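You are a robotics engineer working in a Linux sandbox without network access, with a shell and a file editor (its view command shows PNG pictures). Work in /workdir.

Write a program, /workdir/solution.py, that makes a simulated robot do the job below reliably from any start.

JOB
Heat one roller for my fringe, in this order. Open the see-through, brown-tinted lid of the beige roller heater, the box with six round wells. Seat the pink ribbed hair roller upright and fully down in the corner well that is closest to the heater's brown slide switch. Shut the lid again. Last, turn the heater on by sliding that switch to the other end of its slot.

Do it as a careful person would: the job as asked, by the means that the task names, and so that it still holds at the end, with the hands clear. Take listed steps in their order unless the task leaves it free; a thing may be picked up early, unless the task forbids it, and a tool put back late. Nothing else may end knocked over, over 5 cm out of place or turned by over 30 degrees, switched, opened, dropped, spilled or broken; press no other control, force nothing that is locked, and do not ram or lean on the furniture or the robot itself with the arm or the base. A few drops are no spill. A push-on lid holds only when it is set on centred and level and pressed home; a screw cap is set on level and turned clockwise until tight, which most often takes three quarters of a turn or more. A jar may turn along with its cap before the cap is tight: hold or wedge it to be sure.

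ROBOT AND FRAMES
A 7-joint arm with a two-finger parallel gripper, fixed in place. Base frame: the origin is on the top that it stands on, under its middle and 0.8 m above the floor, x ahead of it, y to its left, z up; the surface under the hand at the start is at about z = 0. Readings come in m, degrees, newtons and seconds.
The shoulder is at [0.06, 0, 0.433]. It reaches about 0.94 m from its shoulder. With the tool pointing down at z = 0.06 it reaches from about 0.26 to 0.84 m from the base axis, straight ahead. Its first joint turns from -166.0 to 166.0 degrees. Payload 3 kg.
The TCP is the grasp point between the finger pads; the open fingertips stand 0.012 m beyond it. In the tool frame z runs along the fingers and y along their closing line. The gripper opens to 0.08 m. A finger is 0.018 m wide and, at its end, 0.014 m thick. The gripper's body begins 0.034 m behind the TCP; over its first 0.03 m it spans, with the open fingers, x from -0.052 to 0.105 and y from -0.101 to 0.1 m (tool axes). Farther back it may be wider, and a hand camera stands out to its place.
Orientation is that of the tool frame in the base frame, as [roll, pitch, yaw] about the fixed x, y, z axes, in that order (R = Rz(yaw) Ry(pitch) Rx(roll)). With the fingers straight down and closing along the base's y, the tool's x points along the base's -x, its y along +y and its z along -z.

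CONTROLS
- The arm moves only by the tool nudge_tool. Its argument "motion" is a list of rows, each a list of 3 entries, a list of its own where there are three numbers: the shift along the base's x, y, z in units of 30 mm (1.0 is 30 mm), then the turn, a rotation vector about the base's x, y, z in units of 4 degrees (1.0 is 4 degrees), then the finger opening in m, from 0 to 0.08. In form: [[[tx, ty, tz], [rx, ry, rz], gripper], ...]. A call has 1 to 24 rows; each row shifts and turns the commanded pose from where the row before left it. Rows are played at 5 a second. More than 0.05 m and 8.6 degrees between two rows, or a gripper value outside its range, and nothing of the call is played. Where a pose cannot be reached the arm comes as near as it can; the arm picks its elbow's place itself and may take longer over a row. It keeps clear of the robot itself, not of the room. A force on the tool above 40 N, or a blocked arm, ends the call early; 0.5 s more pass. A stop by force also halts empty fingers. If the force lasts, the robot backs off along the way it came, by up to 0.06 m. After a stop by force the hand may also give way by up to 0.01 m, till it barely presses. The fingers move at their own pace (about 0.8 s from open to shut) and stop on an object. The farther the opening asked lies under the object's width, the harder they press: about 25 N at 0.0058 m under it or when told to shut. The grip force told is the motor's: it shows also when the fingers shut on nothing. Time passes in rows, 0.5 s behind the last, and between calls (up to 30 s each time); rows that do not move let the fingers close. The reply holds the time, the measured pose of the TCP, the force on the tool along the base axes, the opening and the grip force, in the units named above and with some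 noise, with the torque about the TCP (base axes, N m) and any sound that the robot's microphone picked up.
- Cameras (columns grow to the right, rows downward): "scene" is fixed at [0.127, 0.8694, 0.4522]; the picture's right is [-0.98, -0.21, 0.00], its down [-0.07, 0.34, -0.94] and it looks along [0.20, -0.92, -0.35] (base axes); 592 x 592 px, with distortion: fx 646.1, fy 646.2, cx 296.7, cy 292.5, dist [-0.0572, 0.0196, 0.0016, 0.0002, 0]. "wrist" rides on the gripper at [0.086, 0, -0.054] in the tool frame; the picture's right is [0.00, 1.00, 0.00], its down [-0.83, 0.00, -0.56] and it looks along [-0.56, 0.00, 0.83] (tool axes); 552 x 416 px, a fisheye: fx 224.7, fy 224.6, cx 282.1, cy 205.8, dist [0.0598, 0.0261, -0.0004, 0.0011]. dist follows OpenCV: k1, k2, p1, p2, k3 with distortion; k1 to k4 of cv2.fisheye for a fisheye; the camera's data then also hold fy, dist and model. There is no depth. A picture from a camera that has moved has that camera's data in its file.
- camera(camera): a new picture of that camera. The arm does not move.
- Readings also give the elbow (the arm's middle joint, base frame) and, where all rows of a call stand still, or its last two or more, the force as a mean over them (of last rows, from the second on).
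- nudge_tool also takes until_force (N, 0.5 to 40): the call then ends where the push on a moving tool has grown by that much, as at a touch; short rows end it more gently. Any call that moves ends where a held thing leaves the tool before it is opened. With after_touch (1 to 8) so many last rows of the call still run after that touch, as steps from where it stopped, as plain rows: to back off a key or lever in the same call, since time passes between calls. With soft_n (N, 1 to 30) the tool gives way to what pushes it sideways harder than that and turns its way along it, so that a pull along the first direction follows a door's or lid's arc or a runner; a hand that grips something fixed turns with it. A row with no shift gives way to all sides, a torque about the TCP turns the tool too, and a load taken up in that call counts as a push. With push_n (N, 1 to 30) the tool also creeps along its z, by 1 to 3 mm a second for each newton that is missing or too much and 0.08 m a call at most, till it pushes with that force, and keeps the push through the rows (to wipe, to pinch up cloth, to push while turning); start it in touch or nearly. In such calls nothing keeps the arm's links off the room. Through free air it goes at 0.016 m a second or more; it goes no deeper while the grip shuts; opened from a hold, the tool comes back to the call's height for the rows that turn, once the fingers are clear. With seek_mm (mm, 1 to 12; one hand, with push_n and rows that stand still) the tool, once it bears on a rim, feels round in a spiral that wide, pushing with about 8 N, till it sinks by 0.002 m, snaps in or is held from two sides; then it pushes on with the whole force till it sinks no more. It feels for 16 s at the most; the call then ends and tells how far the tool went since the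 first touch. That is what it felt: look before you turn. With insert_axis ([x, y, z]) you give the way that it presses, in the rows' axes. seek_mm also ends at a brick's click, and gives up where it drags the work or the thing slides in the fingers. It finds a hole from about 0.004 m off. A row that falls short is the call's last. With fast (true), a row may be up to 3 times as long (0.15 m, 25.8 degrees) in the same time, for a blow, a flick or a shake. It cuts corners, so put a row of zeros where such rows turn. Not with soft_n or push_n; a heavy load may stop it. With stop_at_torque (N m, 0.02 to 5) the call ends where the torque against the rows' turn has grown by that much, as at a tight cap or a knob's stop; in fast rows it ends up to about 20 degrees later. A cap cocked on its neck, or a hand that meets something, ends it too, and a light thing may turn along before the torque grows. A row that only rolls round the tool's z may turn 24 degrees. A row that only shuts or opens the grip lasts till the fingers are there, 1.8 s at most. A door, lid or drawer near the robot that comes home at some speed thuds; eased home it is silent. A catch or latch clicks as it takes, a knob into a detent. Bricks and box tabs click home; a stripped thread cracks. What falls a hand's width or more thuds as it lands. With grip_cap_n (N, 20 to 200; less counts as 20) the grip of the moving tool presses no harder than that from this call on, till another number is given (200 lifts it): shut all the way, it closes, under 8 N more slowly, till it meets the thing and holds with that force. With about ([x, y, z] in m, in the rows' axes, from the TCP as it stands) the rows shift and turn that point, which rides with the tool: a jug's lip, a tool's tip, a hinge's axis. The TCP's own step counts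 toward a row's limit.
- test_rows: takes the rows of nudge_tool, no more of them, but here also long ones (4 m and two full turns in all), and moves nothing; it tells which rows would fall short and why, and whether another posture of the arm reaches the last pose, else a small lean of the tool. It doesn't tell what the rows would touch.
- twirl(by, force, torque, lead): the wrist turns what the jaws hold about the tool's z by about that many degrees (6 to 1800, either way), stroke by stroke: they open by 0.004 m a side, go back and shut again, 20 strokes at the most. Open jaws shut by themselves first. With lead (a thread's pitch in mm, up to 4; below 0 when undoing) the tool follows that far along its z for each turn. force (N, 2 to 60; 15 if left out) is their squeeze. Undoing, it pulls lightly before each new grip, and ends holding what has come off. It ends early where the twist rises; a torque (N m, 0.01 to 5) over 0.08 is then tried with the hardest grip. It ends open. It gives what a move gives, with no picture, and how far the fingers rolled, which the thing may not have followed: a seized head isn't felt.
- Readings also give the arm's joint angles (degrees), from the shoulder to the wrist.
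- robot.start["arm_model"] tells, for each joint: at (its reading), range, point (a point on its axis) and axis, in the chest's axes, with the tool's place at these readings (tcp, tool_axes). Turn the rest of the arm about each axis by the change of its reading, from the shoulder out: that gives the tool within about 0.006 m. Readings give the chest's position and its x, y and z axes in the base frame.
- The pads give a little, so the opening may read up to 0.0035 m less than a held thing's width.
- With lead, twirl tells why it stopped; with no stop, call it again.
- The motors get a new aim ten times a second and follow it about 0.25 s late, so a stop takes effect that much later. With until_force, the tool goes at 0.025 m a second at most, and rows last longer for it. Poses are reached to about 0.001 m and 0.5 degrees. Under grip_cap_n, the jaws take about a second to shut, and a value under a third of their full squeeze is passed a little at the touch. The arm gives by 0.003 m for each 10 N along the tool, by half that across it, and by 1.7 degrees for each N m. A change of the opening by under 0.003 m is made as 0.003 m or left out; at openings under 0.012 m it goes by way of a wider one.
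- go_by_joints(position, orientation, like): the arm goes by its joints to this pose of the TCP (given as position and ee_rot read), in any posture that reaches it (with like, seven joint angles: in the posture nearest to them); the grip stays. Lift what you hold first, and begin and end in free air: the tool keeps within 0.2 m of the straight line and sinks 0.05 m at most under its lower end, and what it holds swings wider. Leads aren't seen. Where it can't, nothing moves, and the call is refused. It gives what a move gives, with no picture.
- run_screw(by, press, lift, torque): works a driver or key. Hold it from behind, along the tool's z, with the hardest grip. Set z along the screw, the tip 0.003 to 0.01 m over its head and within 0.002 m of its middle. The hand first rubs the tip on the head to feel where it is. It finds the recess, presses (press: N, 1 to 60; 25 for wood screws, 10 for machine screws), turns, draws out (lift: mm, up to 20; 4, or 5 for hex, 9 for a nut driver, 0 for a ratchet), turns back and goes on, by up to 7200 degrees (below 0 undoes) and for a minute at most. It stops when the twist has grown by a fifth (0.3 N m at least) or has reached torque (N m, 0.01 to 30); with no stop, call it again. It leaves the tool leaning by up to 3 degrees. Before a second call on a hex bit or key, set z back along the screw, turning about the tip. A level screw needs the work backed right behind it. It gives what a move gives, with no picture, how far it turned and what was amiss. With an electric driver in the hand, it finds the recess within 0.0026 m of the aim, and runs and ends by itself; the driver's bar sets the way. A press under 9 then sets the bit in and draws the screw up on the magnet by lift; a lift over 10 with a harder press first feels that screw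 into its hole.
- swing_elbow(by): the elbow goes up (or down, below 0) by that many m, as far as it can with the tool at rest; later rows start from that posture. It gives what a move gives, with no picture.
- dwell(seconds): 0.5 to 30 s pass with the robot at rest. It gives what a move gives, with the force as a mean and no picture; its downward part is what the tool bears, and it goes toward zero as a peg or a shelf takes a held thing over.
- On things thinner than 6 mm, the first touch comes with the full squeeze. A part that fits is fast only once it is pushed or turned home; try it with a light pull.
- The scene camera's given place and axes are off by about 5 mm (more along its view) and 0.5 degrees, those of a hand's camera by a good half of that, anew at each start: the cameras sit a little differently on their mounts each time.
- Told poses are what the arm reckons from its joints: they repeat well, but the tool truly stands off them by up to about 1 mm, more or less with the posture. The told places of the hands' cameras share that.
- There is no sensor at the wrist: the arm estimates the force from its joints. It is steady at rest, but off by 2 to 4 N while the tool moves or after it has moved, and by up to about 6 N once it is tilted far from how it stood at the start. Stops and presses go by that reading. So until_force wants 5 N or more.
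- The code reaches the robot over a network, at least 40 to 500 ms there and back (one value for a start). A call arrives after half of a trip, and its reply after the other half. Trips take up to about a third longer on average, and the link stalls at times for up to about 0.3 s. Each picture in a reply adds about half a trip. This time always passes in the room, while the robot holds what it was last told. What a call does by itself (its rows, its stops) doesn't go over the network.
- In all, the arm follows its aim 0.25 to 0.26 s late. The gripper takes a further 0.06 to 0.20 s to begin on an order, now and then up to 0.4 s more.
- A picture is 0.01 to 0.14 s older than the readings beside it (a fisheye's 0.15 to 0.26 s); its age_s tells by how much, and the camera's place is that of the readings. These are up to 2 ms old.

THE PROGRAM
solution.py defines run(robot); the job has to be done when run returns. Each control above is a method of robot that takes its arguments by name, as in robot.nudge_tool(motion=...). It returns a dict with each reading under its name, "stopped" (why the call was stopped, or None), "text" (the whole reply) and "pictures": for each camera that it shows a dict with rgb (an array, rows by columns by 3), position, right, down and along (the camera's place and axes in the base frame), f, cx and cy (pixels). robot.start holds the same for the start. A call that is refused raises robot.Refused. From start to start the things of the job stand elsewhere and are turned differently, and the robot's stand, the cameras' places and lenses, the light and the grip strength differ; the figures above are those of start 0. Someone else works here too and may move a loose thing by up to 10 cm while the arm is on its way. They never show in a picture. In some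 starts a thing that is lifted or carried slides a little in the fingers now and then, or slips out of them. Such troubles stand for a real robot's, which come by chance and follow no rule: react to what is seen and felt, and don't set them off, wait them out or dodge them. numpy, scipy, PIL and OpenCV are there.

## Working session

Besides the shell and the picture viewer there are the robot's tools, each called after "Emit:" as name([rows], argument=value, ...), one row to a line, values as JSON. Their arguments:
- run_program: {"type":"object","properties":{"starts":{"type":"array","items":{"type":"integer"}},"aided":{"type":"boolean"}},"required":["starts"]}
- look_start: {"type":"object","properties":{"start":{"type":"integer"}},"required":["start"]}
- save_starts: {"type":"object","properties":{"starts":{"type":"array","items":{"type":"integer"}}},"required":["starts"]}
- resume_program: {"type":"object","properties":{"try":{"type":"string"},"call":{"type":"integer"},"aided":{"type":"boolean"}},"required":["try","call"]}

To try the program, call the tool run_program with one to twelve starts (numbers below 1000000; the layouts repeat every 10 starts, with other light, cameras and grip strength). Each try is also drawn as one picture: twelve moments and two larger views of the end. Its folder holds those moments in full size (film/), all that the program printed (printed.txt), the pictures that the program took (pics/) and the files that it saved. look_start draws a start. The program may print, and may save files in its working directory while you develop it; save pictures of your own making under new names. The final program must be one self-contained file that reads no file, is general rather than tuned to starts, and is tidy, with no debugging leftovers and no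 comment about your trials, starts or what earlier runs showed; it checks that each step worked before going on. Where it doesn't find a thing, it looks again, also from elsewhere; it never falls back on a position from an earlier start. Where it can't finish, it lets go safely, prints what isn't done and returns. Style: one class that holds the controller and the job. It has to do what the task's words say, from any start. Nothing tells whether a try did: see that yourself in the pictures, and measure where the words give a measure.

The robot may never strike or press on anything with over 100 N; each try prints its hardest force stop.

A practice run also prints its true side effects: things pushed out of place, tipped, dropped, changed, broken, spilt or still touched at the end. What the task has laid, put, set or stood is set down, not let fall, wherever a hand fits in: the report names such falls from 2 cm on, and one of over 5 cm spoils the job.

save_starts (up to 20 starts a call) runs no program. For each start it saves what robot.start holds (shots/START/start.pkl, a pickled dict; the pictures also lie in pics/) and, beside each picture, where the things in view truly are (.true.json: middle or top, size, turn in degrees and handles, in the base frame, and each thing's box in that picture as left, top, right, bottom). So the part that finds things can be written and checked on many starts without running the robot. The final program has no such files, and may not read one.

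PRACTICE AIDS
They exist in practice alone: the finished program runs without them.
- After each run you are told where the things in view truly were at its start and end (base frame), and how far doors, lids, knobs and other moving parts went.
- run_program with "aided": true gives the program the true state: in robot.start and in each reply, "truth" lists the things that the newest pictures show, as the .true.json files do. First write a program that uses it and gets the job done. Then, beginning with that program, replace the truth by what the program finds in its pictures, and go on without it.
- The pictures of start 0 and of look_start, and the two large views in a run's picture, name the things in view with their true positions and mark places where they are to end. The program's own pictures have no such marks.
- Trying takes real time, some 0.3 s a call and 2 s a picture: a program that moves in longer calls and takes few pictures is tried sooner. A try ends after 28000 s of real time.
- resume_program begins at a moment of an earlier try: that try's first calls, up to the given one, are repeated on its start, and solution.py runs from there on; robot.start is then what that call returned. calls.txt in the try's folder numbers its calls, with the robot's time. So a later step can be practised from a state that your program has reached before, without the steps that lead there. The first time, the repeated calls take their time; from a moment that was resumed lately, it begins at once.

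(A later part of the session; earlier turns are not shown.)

Emit:
run_program(starts=[28,23,30,31], aided=true)

```text
start 28: the program ran to its end; ended at 243 s after 180 calls; force stops 0; side effects: none; picture: runs/015_start28/film.png
truly, at the start (base frame, m): roller heater lid middle [0.425, 0.183, 0.097], turned to -0.0 degrees (shut 0.0, open 100.0); pink hair roller middle [0.334, 0.342, 0.035], turned -50.0 degrees; front right roller well top [0.36, 0.161, 0.03], turned -135.0 degrees; roller heater switch middle [0.326, 0.206, 0.062], slid to 0.0 (shut 0.0, open 0.018); hot roller heater plug middle [0.546, 0.02, 0.24], turned -135.0 degrees; small spray bottle trigger middle [0.328, -0.089, 0.18], turned to -0.0 degrees (shut 0.0, open 20.0); toothbrush charger plug middle [0.58, 0.054, 0.24], turned -135.0 degrees; small spray bottle middle [0.315, -0.117, 0.112], turned -115.0 degrees; hot roller heater cord middle [0.421, 0.039, 0.031]; hot roller heater middle [0.412, 0.196, 0.028], turned -135.0 degrees
truly, at the end (base frame, m): roller heater lid middle [0.424, 0.182, 0.097], turned to -0.0 degrees (shut 0.0, open 100.0); pink hair roller middle [0.36, 0.161, 0.065], turned -51.0 degrees; front right roller well top [0.359, 0.16, 0.03], turned -135.0 degrees; roller heater switch middle [0.312, 0.192, 0.062], slid to 0.018 (shut 0.0, open 0.018); hot roller heater middle [0.411, 0.196, 0.028], turned -135.0 degrees; toothbrush head middle [0.508, 0.418, 0.193], turned -135.0 degrees; hand mirror middle [0.206, 0.218, 0.006], turned -93.0 degrees; toothbrush button middle [0.498, 0.428, 0.104], slid to -0.0 (shut 0.0, open 0.002); hot roller heater cord middle [0.421, 0.039, 0.031]; electric toothbrush middle [0.509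, 0.417, 0.084], turned -135.0 degrees; lid middle [0.424, 0.46, 0.048], turned -125.0 degrees; body butter jar middle [0.424, 0.46, 0.025], turned -125.0 degrees; small spray bottle trigger middle [0.328, -0.089, 0.18], turned to -0.0 degrees (shut 0.0, open 20.0); toothbrush charger cord middle [0.665, 0.269, 0.025]; small spray bottle middle [0.315, -0.117, 0.112], turned -115.0 degrees; toothbrush charger middle [0.65, 0.354, 0.017], turned -135.0 degrees
truly, parts that move: roller heater lid turns from 0 (shut) to 100 (open) degrees: -0 at the start, -0 to 100 on the way, -0 at the end; roller heater switch slides from 0 (shut) to 18 (open) mm: 0 at the start, 0 to 18 on the way, 18 at the end; small spray bottle trigger turns from 0 (shut) to 20 (open) degrees: -0 at the start, -0 to -0 on the way, -0 at the end; toothbrush button slides from 0 (shut) to 2 (open) mm: -0 at the start, -0 to -0 on the way, -0 at the end; cleaner start key slides from 0 (shut) to 2 (open) mm: -0 at the start, -0 to -0 on the way, -0 at the end; jewelry cleaner lid turns from 0 (shut) to 104 (open) degrees: -0 at the start, -0 to -0 on the way, -0 at the end
Done: the roller is in its well, the lid is shut and the heater is on.

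start 23: the program ran to its end; ended at 287 s after 181 calls; force stops 0; side effects: none; picture: runs/015_start23/film.png
truly, at the start (base frame, m): roller heater lid middle [0.39, 0.218, 0.097], turned to -0.0 degrees (shut 0.0, open 100.0); pink hair roller middle [0.327, 0.448, 0.035], turned 111.0 degrees; front right roller well top [0.325, 0.196, 0.03], turned -135.0 degrees; roller heater switch middle [0.291, 0.241, 0.062], slid to 0.0 (shut 0.0, open 0.018); toothbrush head middle [0.473, 0.454, 0.193], turned -135.0 degrees; hot roller heater plug middle [0.51, 0.056, 0.24], turned -135.0 degrees; toothbrush charger plug middle [0.544, 0.089, 0.24], turned -135.0 degrees; hot roller heater middle [0.376, 0.232, 0.028], turned -135.0 degrees; toothbrush button middle [0.463, 0.463, 0.104], slid to -0.0 (shut 0.0, open 0.002); small spray bottle trigger middle [0.292, -0.053, 0.18], turned to -0.0 degrees (shut 0.0, open 20.0); hand mirror middle [0.171, 0.253, 0.006], turned -93.0 degrees; lid middle [0.389, 0.495, 0.048], turned -125.0 degrees; electric toothbrush middle [0.474, 0.453, 0.084], turned -135.0 degrees
truly, at the end (base frame, m): roller heater lid middle [0.389, 0.218, 0.097], turned to -0.0 degrees (shut 0.0, open 100.0); pink hair roller middle [0.324, 0.195, 0.065], turned -116.0 degrees; front right roller well top [0.324, 0.195, 0.03], turned -135.0 degrees; roller heater switch middle [0.277, 0.228, 0.062], slid to 0.018 (shut 0.0, open 0.018); hot roller heater middle [0.376, 0.232, 0.028], turned -135.0 degrees; toothbrush head middle [0.473, 0.454, 0.193], turned -135.0 degrees; hand mirror middle [0.171, 0.253, 0.006], turned -93.0 degrees; toothbrush button middle [0.463, 0.463, 0.104], slid to -0.0 (shut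 0.0, open 0.002); hot roller heater cord middle [0.386, 0.074, 0.031]; electric toothbrush middle [0.474, 0.453, 0.084], turned -135.0 degrees; lid middle [0.389, 0.495, 0.048], turned -125.0 degrees; hot roller heater plug middle [0.51, 0.056, 0.24], turned -135.0 degrees; toothbrush charger plug middle [0.544, 0.089, 0.24], turned -135.0 degrees; body butter jar middle [0.389, 0.495, 0.025], turned -125.0 degrees; small spray bottle trigger middle [0.292, -0.053, 0.18], turned to -0.0 degrees (shut 0.0, open 20.0); toothbrush charger cord middle [0.629, 0.304, 0.025]
truly, parts that move: roller heater lid turns from 0 (shut) to 100 (open) degrees: -0 at the start, -0 to 100 on the way, -0 at the end; roller heater switch slides from 0 (shut) to 18 (open) mm: 0 at the start, 0 to 18 on the way, 18 at the end; toothbrush button slides from 0 (shut) to 2 (open) mm: -0 at the start, -0 to -0 on the way, -0 at the end; small spray bottle trigger turns from 0 (shut) to 20 (open) degrees: -0 at the start, -0 to -0 on the way, -0 at the end; cleaner start key slides from 0 (shut) to 2 (open) mm: -0 at the start, -0 to -0 on the way, -0 at the end; jewelry cleaner lid turns from 0 (shut) to 104 (open) degrees: -0 at the start, -0 to -0 on the way, -0 at the end
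Done: the roller is in its well, the lid is shut and the heater is on.

start 30: the program ran to its end; ended at 325 s after 208 calls; force stops 0; side effects: none; picture: runs/015_start30/film.png
truly, at the start (base frame, m): roller heater lid middle [0.425, 0.183, 0.097], turned to -0.0 degrees (shut 0.0, open 100.0); pink hair roller middle [0.341, 0.398, 0.035], turned -92.0 degrees; front right roller well top [0.36, 0.161, 0.03], turned -135.0 degrees; roller heater switch middle [0.326, 0.206, 0.062], slid to 0.0 (shut 0.0, open 0.018); small spray bottle trigger middle [0.328, -0.089, 0.18], turned to -0.0 degrees (shut 0.0, open 20.0); hot roller heater plug middle [0.546, 0.02, 0.24], turned -135.0 degrees; toothbrush charger plug middle [0.58, 0.054, 0.24], turned -135.0 degrees; small spray bottle middle [0.315, -0.117, 0.112], turned -115.0 degrees; hot roller heater cord middle [0.421, 0.039, 0.031]
truly, at the end (base frame, m): roller heater lid middle [0.425, 0.182, 0.097], turned to -0.0 degrees (shut 0.0, open 100.0); pink hair roller middle [0.36, 0.16, 0.065], turned -60.0 degrees; front right roller well top [0.359, 0.16, 0.03], turned -135.0 degrees; roller heater switch middle [0.313, 0.193, 0.062], slid to 0.018 (shut 0.0, open 0.018); hot roller heater middle [0.411, 0.196, 0.028], turned -135.0 degrees; toothbrush head middle [0.508, 0.418, 0.193], turned -135.0 degrees; hand mirror middle [0.206, 0.218, 0.006], turned -93.0 degrees; toothbrush button middle [0.498, 0.428, 0.104], slid to -0.0 (shut 0.0, open 0.002); hot roller heater cord middle [0.421, 0.039, 0.031]; electric toothbrush middle [0.509, 0.417, 0.084], turned -135.0 degrees; lid middle [0.424, 0.46, 0.048], turned -125.0 degrees; hot roller heater plug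 middle [0.546, 0.02, 0.24], turned -135.0 degrees; toothbrush charger plug middle [0.58, 0.054, 0.24], turned -135.0 degrees; body butter jar middle [0.424, 0.46, 0.025], turned -125.0 degrees; toothbrush charger cord middle [0.665, 0.269, 0.025]; small spray bottle middle [0.315, -0.117, 0.112], turned -115.0 degrees
truly, parts that move: roller heater lid turns from 0 (shut) to 100 (open) degrees: -0 at the start, -0 to 100 on the way, -0 at the end; roller heater switch slides from 0 (shut) to 18 (open) mm: 0 at the start, 0 to 18 on the way, 18 at the end; small spray bottle trigger turns from 0 (shut) to 20 (open) degrees: -0 at the start, -0 to -0 on the way, -0 at the end; toothbrush button slides from 0 (shut) to 2 (open) mm: -0 at the start, -0 to -0 on the way, -0 at the end; top right drawer slides from 0 (shut) to 410 (open) mm: 0 at the start, 0 to 0 on the way, 0 at the end; cleaner start key slides from 0 (shut) to 2 (open) mm: -0 at the start, -0 to -0 on the way, -0 at the end; jewelry cleaner lid turns from 0 (shut) to 104 (open) degrees: -0 at the start, -0 to -0 on the way, -0 at the end
Done: the roller is in its well, the lid is shut and the heater is on.

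start 31: the program ran to its end; ended at 343 s after 238 calls; force stops 0; side effects: none; picture: runs/015_start31/film.png
truly, at the start (base frame, m): roller heater lid middle [0.425, 0.183, 0.097], turned to -0.0 degrees (shut 0.0, open 100.0); pink hair roller middle [0.373, 0.367, 0.035], turned 137.0 degrees; front right roller well top [0.36, 0.161, 0.03], turned -135.0 degrees; roller heater switch middle [0.326, 0.206, 0.062], slid to 0.0 (shut 0.0, open 0.018); toothbrush head middle [0.508, 0.418, 0.193], turned -135.0 degrees; toothbrush button middle [0.498, 0.428, 0.104], slid to -0.0 (shut 0.0, open 0.002); lid middle [0.424, 0.46, 0.048], turned -125.0 degrees; hand mirror middle [0.206, 0.218, 0.006], turned -93.0 degrees; hot roller heater middle [0.412, 0.196, 0.028], turned -135.0 degrees; electric toothbrush middle [0.509, 0.417, 0.084], turned -135.0 degrees
truly, at the end (base frame, m): roller heater lid middle [0.426, 0.182, 0.097], turned to -0.0 degrees (shut 0.0, open 100.0); pink hair roller middle [0.361, 0.16, 0.065], turned 150.0 degrees; roller heater switch middle [0.314, 0.192, 0.062], slid to 0.018 (shut 0.0, open 0.018); hot roller heater middle [0.412, 0.195, 0.028], turned -135.0 degrees; toothbrush head middle [0.508, 0.418, 0.193], turned -135.0 degrees; hand mirror middle [0.206, 0.218, 0.006], turned -93.0 degrees; toothbrush button middle [0.498, 0.428, 0.104], slid to -0.0 (shut 0.0, open 0.002); hot roller heater cord middle [0.421, 0.039, 0.031]; electric toothbrush middle [0.509, 0.417, 0.084], turned -135.0 degrees; hot roller heater plug middle [0.546, 0.02, 0.24], turned -135.0 degrees; lid middle [0.424, 0.46, 0.048], turned -125.0 degrees; toothbrush charger plug middle [0.58, 0.054, 0.24],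 turned -135.0 degrees; body butter jar middle [0.424, 0.46, 0.025], turned -125.0 degrees; toothbrush charger cord middle [0.665, 0.269, 0.025]; small spray bottle middle [0.315, -0.117, 0.112], turned -115.0 degrees; toothbrush charger middle [0.65, 0.354, 0.017], turned -135.0 degrees
truly, parts that move: roller heater lid turns from 0 (shut) to 100 (open) degrees: -0 at the start, -0 to 100 on the way, -0 at the end; roller heater switch slides from 0 (shut) to 18 (open) mm: 0 at the start, 0 to 18 on the way, 18 at the end; toothbrush button slides from 0 (shut) to 2 (open) mm: -0 at the start, -0 to -0 on the way, -0 at the end; small spray bottle trigger turns from 0 (shut) to 20 (open) degrees: -0 at the start, -0 to -0 on the way, -0 at the end; cleaner start key slides from 0 (shut) to 2 (open) mm: -0 at the start, -0 to -0 on the way, -0 at the end; jewelry cleaner lid turns from 0 (shut) to 104 (open) degrees: -0 at the start, -0 to -0 on the way, -0 at the end
Done: the roller is in its well, the lid is shut and the heater is on.
```

```bash
cd /workdir && python an.py 015 2>&1 | head -80; wc -l job.py
```

```text
== runs/015_start23 Done: the roller is in its well, the lid is shut and the heater is on.
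   limber [0.2s] False | choose_grip [0.4s] (np.float64(225.0), 0, 0.060399999999999995, np.float64(0.0175871716192 | DROP at carry 5 | choose_grip [0.2s] (np.float64(-1.4210854715202004e-14), 0, 0.060399999999999995, np.float | #122 z0.0745 touch | #123 z0.0744 touch | #156 z0.1282 thud,touch
   shares [0.99, 0.99, 0.95, 0.94, 0.98, 0.99, 0.99, 1.0, 0.96, 0.96, 0.94, 0.92, 0.96, 0.96, 0.96] Fmax 9
   held ['c [-0.0008 -0. 0.0118] ax [ 0.006 -0.005 -1. ]', 'c [-0.0002 -0.0001 0.0113] ax [ 0.012 -0.006 -1. ]', 'c [-0.0001 -0. 0.0114] ax [ 0.003 -0.006 -1. ]', 'c [-0.0001 -0.0001 0.0113] ax [ 0.006 -0.004 -1. ]']
   lid ['(-0.0, -0.0, [[70, 122]])', '(99.4, 100.0, [[53, 119]])', '(99.4, 100.0, [[69, 118]])', '(-0.0, -0.0, [[72, 123]])', '(-0.0, -0.0, [[59, 122]])'] knob ['(np.float64(3.648628311095242e-05), 0.0, [[13, 14]])', '(0.0180, 0.018, [[12, 12]])']
== runs/015_start28 Done: the roller is in its well, the lid is shut and the heater is on.
   choose_grip [0.1s] (np.float64(-1.4210854715202004e-14), 0, 0.060399999999999995, np.float | DROP at carry 3 | #76 z0.1325 thud | choose_grip [0.1s] (np.float64(-1.4210854715202004e-14), 0, 0.060399999999999995, np.float | #121 z0.075 touch | #122 z0.0751 touch | #154 z0.1269 touch
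   shares [1.0, 1.0, 0.93, 0.94, 0.94, 1.0, 1.0, 0.98, 0.94, 0.94, 0.91, 0.89, 0.98, 0.98, 0.97] Fmax 10
   held ['c [ 0.0002 -0.0001 0.0119] ax [ 0.009 0.004 -1. ]', 'c [ 0.0014 -0. 0.0122] ax [ 0.015 0.002 -1. ]', 'c [ 0.0018 -0.0001 0.0121] ax [ 0.02 0.003 -1. ]', 'c [ 0.0015 -0.0001 0.0121] ax [ 0.012 0.004 -1. ]']
   lid ['(0.0, -0.0, [[64, 122]])', '(99.2, 100.0, [[43, 117]])', '(99.2, 100.0, [[40, 118]])', '(-0.0, -0.0, [[66, 122]])', '(-0.0, -0.0, [[60, 122]])'] knob ['(-0.0001, 0.0, [[12, 12]])', '(0.0178, 0.018, [[12, 12]])']
== runs/015_start30 Done: the roller is in its well, the lid is shut and the heater is on.
   choose_grip [0.1s] (np.float64(30.0), 0, 0.060399999999999995, np.float64(0.0)) | #73 z0.1316 stopped in row 4'the held thing left the tool; the commanded  | choose_grip [0.1s] (np.float64(30.0), 0, 0.060399999999999995, np.float64(0.0)) | DROP at carry 5 | choose_grip [0.2s] (np.float64(-30.0), 0, 0.060399999999999995, np.float64(0.0)) | #151 z0.0745 touch | #152 z0.0744 touch | #183 z0.1288 touch
   shares [0.97, 0.97, 0.94, 0.98, 0.98, 0.98, 0.98, 1.0, 0.98, 0.98, 0.96, 0.96, 0.98, 0.96, 0.96, 1.0, 1.0, 1.0, 1.0, 0.97] Fmax 13
   held ['c [ 0.0003 -0.0001 0.012 ] ax [ 0.013 0.001 -1. ]', 'c [ 0. -0.0001 0.0116] ax [ 0.013 0.001 -1. ]', 'c [-0.0003 -0.0002 0.0112] ax [ 0.009 0.004 -1. ]', 'c [-0.0001 -0.0002 0.0111] ax [ 0.009 0.005 -1. ]', 'c [-0.0001 -0.0002 0.0111] ax [ 0.012 0.003 -1. ]']
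   lid ['(-0.0, -0.0, [[57, 121]])', '(99.2, 100.0, [[32, 115]])', '(99.4, 100.0, [[34, 114]])', '(-0.0, -0.0, [[62, 121]])', '(-0.0, -0.0, [[66, 121]])'] knob ['(np.float64(5.65431402076308e-05), 0.0, [[14, 14]])', '(0.0179, 0.018, [[12, 12]])']
== runs/015_start31 Done: the roller is in its well, the lid is shut and the heater is on.
   choose_grip [0.1s] (np.float64(60.0), 0, 0.060399999999999995, np.float64(0.0)) | #74 z0.1321 stopped in row 4'the held thing left the tool; the commanded  | choose_grip [0.2s] (np.float64(-15.000000000000028), 0, 0.060399999999999995, np.float64(0 | DROP at carry 3 | pick_roller [0.4s] None | choose_grip [0.2s] (np.float64(-15.000000000000028), 0, 0.060399999999999995, np.float64(0 | #132 z0.1261 stopped in row 4'the held thing left the tool; the commanded  | choose_grip [0.2s] (np.float64(-15.000000000000028), 0, 0.060399999999999995, np.float64(0 | #180 z0.0914 touch | #181 z0.0911 touch | #211 z0.1322 touch
   shares [0.99, 0.99, 0.9, 0.93, 0.93, 1.0, 0.99, 0.94, 1.0, 1.0, 0.9, 0.96, 0.96, 1.0, 1.0, 0.95, 0.41, 0.89, 0.94, 0.94, 0.94, 0.92, 0.97] Fmax 14
   held ['c [ 0.0001 -0.0001 0.012 ] ax [ 0.005 -0.002 -1. ]', 'c [-0.0004 -0.0001 0.0119] ax [ 0.02 -0.005 -1. ]', 'c [-0.0012 -0. 0.0273] ax [ 0.029 -0.001 -1. ]', 'c [-0.0014 -0.0001 0.0275] ax [ 0.021 -0. -1. ]', 'c [-0.0014 -0.0001 0.0275] ax [ 0.022 -0. -1. ]']
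   lid ['(0.0, -0.0, [[60, 120]])', '(98.8, 100.0, [[44, 114]])', '(98.9, 100.0, [[52, 113]])', '(0.0, -0.0, [[60, 121]])', '(-0.0, -0.0, [[56, 119]])'] knob ['(np.float64(-2.787922205131984e-05), 0.0, [[12, 12]])', '(0.0177, 0.018, [[12, 12]])']
1380 job.py
```

```bash
cd /workdir && sed -n 1,330p job.py
```

```text
"""Heat one hair roller: open the heater's lid, seat the roller, shut the lid, switch on.

Poses are 4 x 4 matrices in the base frame. The heater's frame has its origin on the table under
the middle of the body, x to the right as seen from the front, y to the hinge and z up.
Things are found by their colour first and then measured by fitting their outlines to the edges
in the pictures of the wrist camera, whose mount is calibrated on the finger pads.
"""
from types import SimpleNamespace

import cv2
import numpy as np
from scipy.ndimage import gaussian_filter1d
from scipy.optimize import least_squares
from scipy.spatial.transform import Rotation

X, Y, Z = np.eye(3)

# The heater's shape, in its own frame (m).
BODY = ((-0.105, -0.0875, 0.0), (0.105, 0.0875, 0.056))
LEDGE_Z, LEDGE_BACK = 0.0537, -0.049
PLATE = (0.0436, 0.0816, -0.0756, -0.0597)
LAMPS = ((-0.0706, -0.0679, 0.0544), (-0.0506, -0.0679, 0.0544))
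LAMP_RADIUS = 0.0037
KNOB = ((0.048, -0.0733, 0.05), (0.0595, -0.0621, 0.0652))
KNOB_TRAVEL = 0.018
WELLS = np.array([(x, y, 0.0531) for x in (-0.0616, 0, 0.0616) for y in (-0.0127, 0.047)])
WELL_RADII = (0.019, 0.0224)
WELL_FLOOR = 0.03
HINGE = np.array([0, 0.0905, 0.0575])
LID = ((-0.1025, -0.0445, 0.0555), (0.1025, 0.0855, 0.1095))
TAB = ((-0.02, -0.043, 0.109), (0.02, -0.035, 0.126))
TAB_HOLD = np.array([0, -0.0405, 0.123])
LID_OPEN = 100

# The roller's shape (m).
ROLLER_RADIUS, BARREL_RADIUS, FOOT_RADIUS = 0.0162, 0.0147, 0.0158
ROLLER_HALF, CAP_LENGTH, FOOT_LENGTH = 0.0338, 0.0075, 0.003
UPRIGHT_HOLD, LEANING_HOLD = 0.011, 0.0162

# The finger pads, in the tool frame (m).
PAD_SIDE, PAD_THICK, PAD_BACK, PAD_TIP = 0.0094, 0.0096, -0.003, 0.0116
PAD_PIVOT = np.array([0.006, 0, 0.004])
WIDE = 0.08

# Heights of the TCP (m): to search from, and to pass over all that stands on the table.
SEARCH_HEIGHT, CRUISE = 0.33, 0.275

# The robot does not let its elbow be sent farther back than this x (m).
ELBOW_BACK = -0.04

# How loosely a free roller's pose is guessed: x, y, z (m) and two tilts (radians).
LOOSE = (0.003, 0.003, 0.003, 0.1, 0.1)

# The share of the roller's outline that has to meet edges in the pictures.
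GOOD_FIT = 0.58

# The grid of the height map, in the heater's frame.
MAP_CELL, MAP_CORNER, MAP_CELLS = 0.006, np.array([-0.51, -0.6]), 150


def unit(v):
    v = np.asarray(v, float)
    return v / np.maximum(np.linalg.norm(v, axis=-1, keepdims=True), 1e-12)


def frame(shift=(0, 0, 0), turn=(0, 0, 0)):
    """The pose with this shift and this rotation vector (radians)."""
    pose = np.eye(4)
    pose[:3, :3] = cv2.Rodrigues(np.array(turn, float))[0]
    pose[:3, 3] = shift
    return pose


def turned(axis, degrees, about=(0, 0, 0)):
    return frame(about, np.radians(degrees) * axis) @ frame(-np.asarray(about, float))


def inverse(pose):
    return np.linalg.inv(pose)


def place(pose, points):
    return np.asarray(points, float) @ pose[:3, :3].T + pose[:3, 3]


def difference(start, end):
    """The shift and the rotation vector, in base axes, that lead from one pose to the other."""
    return end[:3, 3] - start[:3, 3], Rotation.from_matrix(end[:3, :3] @ start[:3, :3].T).as_rotvec()


def between(start, poses, step, turn=7.0):
    """The straight ways through the poses, cut into steps of at most step (m) and turn (degrees)."""
    way = []
    for end in poses:
        shift, spin = difference(start, end)
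        count = int(np.ceil(max(np.linalg.norm(shift) / step, np.degrees(np.linalg.norm(spin)) / turn, 1)))
        for share in np.arange(1, count + 1) / count:
            pose = frame(turn=spin * share) @ start
            pose[:3, 3] = start[:3, 3] + shift * share
            way.append(pose)
        start = end
    return way


def raised(pose, height):
    """The pose lifted to this height if it is lower; near its base the folded arm cannot lift it as high."""
    return frame(max(0.0, min(height, np.linalg.norm(pose[:2, 3]) - 0.13) - pose[2, 3]) * Z) @ pose


def along(centre, axis):
    """A pose at this centre whose z is this axis."""
    axis = unit(axis) * (1 if axis[2] >= 0 else -1)
    return frame(centre, unit(np.cross(Z, axis)) * np.arccos(min(axis[2], 1.0)))


def slant(axis):
    """The angle of an axis to the vertical, in degrees."""
    return np.degrees(np.arccos(min(abs(axis[2]), 1.0)))


def grid(*ranges):
    return np.stack(np.meshgrid(*ranges, indexing="ij"), -1).reshape(-1, len(ranges))


# An edge is an array of samples: each has a point, the tangent there and the outward direction.

def line_edge(start, end, count, outward):
    points = np.linspace(start, end, count)
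    return np.stack(np.broadcast_arrays(points, unit(np.subtract(end, start)), outward), 1)


def ring_edge(centre, radius, count, sense=1):
    angles = np.linspace(0, 2 * np.pi, count, endpoint=False)[:, None]
    spokes = np.cos(angles) * X + np.sin(angles) * Y
    return np.stack([centre + radius * spokes, np.cross(Z, spokes), sense * spokes], 1)


def outline(core, face_a, face_b, rounding, eye):
    """The samples of a rounded edge between two faces that lie on the outline seen from the eye."""
    sight = eye - core[:, 0]
    outward = unit(np.cross(core[:, 1], sight))
    outward *= np.sign((outward * (face_a + face_b)).sum(1))[:, None]
    seen = (face_a * sight).sum(1) * (face_b * sight).sum(1) < 0
    return np.stack([core[:, 0] + rounding * outward, core[:, 1], outward], 1)[seen]


def box_outline(box, rounding, count, eye):
    middle, half = np.mean(box, 0), np.subtract(box[1], box[0]) / 2 - rounding
    edges = []
    for run, first, second in ((X, Y, Z), (Y, Z, X), (Z, X, Y)):
        for a, b in grid((-1, 1), (-1, 1)):
            corner = middle + half * (a * first + b * second)
            core = line_edge(corner - 0.85 * half * run, corner + 0.85 * half * run, count, first)
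            edges.append(outline(core, a * first, b * second, rounding, eye))
    return np.concatenate(edges)


def roller_outline(eye):
    """The outline of the roller, whose z points to its cap."""
    edges = []
    for end, radius, rounding in ((1, ROLLER_RADIUS, 0.0014), (-1, FOOT_RADIUS, 0.0003)):
        core = ring_edge(end * (ROLLER_HALF - rounding) * Z, radius - rounding, 40)
        edges.append(outline(core, core[:, 2], end * Z, rounding, eye))
    distance = max(np.hypot(*eye[:2]), 0.02)
    low, high = FOOT_LENGTH - ROLLER_HALF, ROLLER_HALF - CAP_LENGTH
    hidden_low, hidden_high = (0.001 + 0.007 * abs(eye[2] - z) / distance for z in (low, high))
    for radius, start, end, count in ((BARREL_RADIUS, low + hidden_low, high - hidden_high, 8),
                                      (ROLLER_RADIUS, high + 0.001, ROLLER_HALF - 0.003, 3)):
        for side in (-1, 1):
            angle = np.arctan2(eye[1], eye[0]) + side * np.arccos(radius / distance)
            spoke = np.cos(angle) * X + np.sin(angle) * Y
            if start < end:
                edges.append(line_edge(radius * spoke + start * Z, radius * spoke + end * Z, count, spoke))
    return np.concatenate(edges)


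def knob_outline(eye):
    """The sides of the knob's top, where they are seen against the bright ledge."""
    (left, front, _), (right, back, top) = KNOB
    edges = np.concatenate([line_edge((x, front + 0.001, top - 0.001), (x, back - 0.001, top - 0.001), 8, outward)
                            for x, outward in ((left, -X), (right, X))])
    behind = edges[:, 0, 1] + (edges[:, 0, 1] - eye[1]) * (top - LEDGE_Z) / (eye[2] - top)
    return edges[(behind > PLATE[3] + 0.0005) & (behind < LEDGE_BACK)]


def lid_outline(eye):
    return np.concatenate([box_outline(LID, 0.003, 12, eye), box_outline(TAB, 0.003, 10, eye)])


def ledge_edges(_eye):
    """The rims of the switch plate and of the lamps; the outward side is the brighter one."""
    left, right, front, back = PLATE
    z = LEDGE_Z
    return np.concatenate([
        line_edge((left + 0.002, front, z), (right - 0.002, front, z), 10, -Y),
        line_edge((left + 0.002, back, z), (right - 0.002, back, z), 6, Y),
        line_edge((left, front + 0.002, z), (left, back - 0.002, z), 4, -X),
        line_edge((right, front + 0.002, z), (right, back - 0.002, z), 4, X),
        *(ring_edge(lamp, LAMP_RADIUS, 8) for lamp in LAMPS)])


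def well_edges(_eye):
    """Both sides of the wells' bright rims."""
    return np.concatenate([ring_edge(well, radius, 16, sense)
                           for well in WELLS for radius, sense in zip(WELL_RADII, (1, -1))])


def pad_edges(opening):
    """The rims of the black finger pads, in the tool frame."""
    edges = []
    for side in (-1, 1):
        inner, outer, joint = (side * (opening / 2 + d) for d in (0.0025, 0.0065, PAD_THICK))
        edges += [line_edge((PAD_SIDE, joint, -0.001), (PAD_SIDE, joint, 0.009), 7, side * Y),
                  line_edge((PAD_SIDE, inner, PAD_TIP), (PAD_SIDE, outer, PAD_TIP), 4, Z),
                  line_edge((-PAD_SIDE, inner, PAD_BACK), (-PAD_SIDE, outer, PAD_BACK), 3, -X)]
    return np.concatenate(edges)


def hand_underside(opening):
    """Points on the side of the hand that faces the work, in the tool frame."""
    def block(xs, ys, z):
        return grid(np.arange(xs[0], xs[1] + 0.001, 0.01), np.arange(ys[0], ys[1] + 0.001, 0.01), [z])

    fingers = [grid((-0.01, 0, 0.01), side * (opening / 2 + np.array(widths)), [z]) for side in (-1, 1)
               for widths, z in (((0.002, 0.008, 0.014), PAD_TIP), ((0.022, 0.03), -0.016))]
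    body = [block((-0.025, 0.025), (-0.105, 0.105), -0.036), block((-0.052, -0.032), (-0.03, 0.03), -0.042)]
    camera = [block((0.035, 0.065), (-0.01, 0.01), -0.06), block((0.075, 0.105), (-0.015, 0.015), -0.034)]
    wrist = [ring_edge(z * Z, 0.055, 24)[:, 0] for z in (-0.12, -0.16, -0.2)]
    return np.concatenate(fingers + body + camera + wrist)


def project(view, points):
    """The pixels of points that are given in the camera's frame."""
    x, y, z = np.moveaxis(points, -1, 0)
    k = view.dist
    if view.fisheye:
        radius = np.hypot(x, y) + 1e-12
        angle = np.minimum(np.arctan2(radius, z), 1.6)
        square = angle * angle
        gain = angle * (1 + square * (k[0] + square * (k[1] + square * (k[2] + square * k[3])))) / radius
        u, v = x * gain, y * gain
    else:
        a, b = (np.clip(c / np.maximum(z, 1e-6), -1.2, 1.2) for c in (x, y))
        square = a * a + b * b
        gain = 1 + square * (k[0] + square * (k[1] + square * k[4]))
        u = a * gain + 2 * k[2] * a * b + k[3] * (square + 2 * a * a)
        v = b * gain + 2 * k[3] * a * b + k[2] * (square + 2 * b * b)
    return np.stack([u, v], -1) * view.focal + view.centre


def sample(image, pixels):
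    """The image's values at these pixels; zero outside of it."""
    flat = pixels.reshape(-1, 2).astype(np.float32)
    padded = np.concatenate([flat, np.zeros((1024 - len(flat) % 1024, 2), np.float32)]).reshape(-1, 1024, 2)
    values = cv2.remap(image, padded, None, cv2.INTER_LINEAR).reshape(-1, *image.shape[2:])
    return values[:len(flat)].reshape(*pixels.shape[:-1], *image.shape[2:])


def edge_pixels(view, pose, edges):
    """The pixels of an edge whose frame has this pose in the camera's, and its outward normals."""
    at, ahead, outside = (project(view, place(pose, edges[:, 0] + 1e-4 * step))
                          for step in (0, edges[:, 1], edges[:, 2]))
    normals = unit((ahead - at)[:, ::-1] * (1, -1))
    return at, normals * np.sign(((outside - at) * normals).sum(1))[:, None]


def find_steps(image, pixels, normals, reach):
    """How far along each normal the image rises most steeply, and how steep it is there."""
    offsets = np.arange(-reach - 2, reach + 2.01, 0.5)
    lines = pixels[:, None] + normals[:, None] * offsets[:, None]
    sideways = (normals[:, ::-1] * (1, -1))[:, None]
    profile = np.mean([sample(image, lines + s * sideways) for s in (-1, 0, 1)], 0)
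    slope = 2 * gaussian_filter1d(profile, 1.4, axis=1, order=1)
    if slope.ndim == 3:
        shade = slope.mean(2)
        slope = np.sqrt(shade ** 2 + 6 * ((slope - shade[..., None]) ** 2).sum(2))
    peak = np.argmax(slope[:, 4:-4], 1) + 4
    before, top, after = (slope[np.arange(len(peak)), peak + d] for d in (-1, 0, 1))
    real = (top >= before) & (top >= after)
    finer = 0.25 * (before - after) / np.minimum(before - 2 * top + after, -1e-9)
    return offsets[peak] + finer * real, top * real


class RollerHeaterJob:
    """The robot's controller and the job that it does."""

    def __init__(self, robot):
        self.robot = robot
        self.state = robot.start
        self.opening = WIDE
        arm, chest = robot.start["arm_model"], np.array(robot.start["chest position"])
        self.joint_zero = np.array(arm["at"], float)
        self.joint_range = np.array(arm["range"], float)
        self.joint_points = np.array(arm["point"]) + chest
        self.joint_axes = unit(arm["axis"])
        self.twists = [np.pad(np.cross(axis, [X, Y, Z, -point]).T, ((0, 1), (0, 0)))
                       for axis, point in zip(self.joint_axes, self.joint_points)]
        self.tool_zero = frame(np.add(arm["tcp"], chest), Rotation.from_matrix(np.transpose(arm["tool_axes"])).as_rotvec())
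        self.camera_in_tool = inverse(self.tool) @ self.told_pose(robot.start["pictures"]["wrist"])
        self.mount = np.eye(4)
        self.heater = None
        self.lid_angle = 0.0
        self.table_views = []
        self.heights = None
        self.span = 2 * ROLLER_RADIUS
        self.taken_at = None
        self.failed_grips = []
        self.knob_goal = None

    # ------------------------------------------------------------------ the arm

    @property
    def tool(self):
        turn = Rotation.from_euler("xyz", self.state["ee_rot"], degrees=True)
        return frame(self.state["position"], turn.as_rotvec())

    @property
    def joints(self):
        return np.array(self.state["joint angles"], float)

    @property
    def width(self):
        return self.state["gripper_width"]

    @property
    def force(self):
        return np.array(self.state["force"])

    def rows(self, start, way):
        """The rows of motion that make the steps from start along the way."""
```

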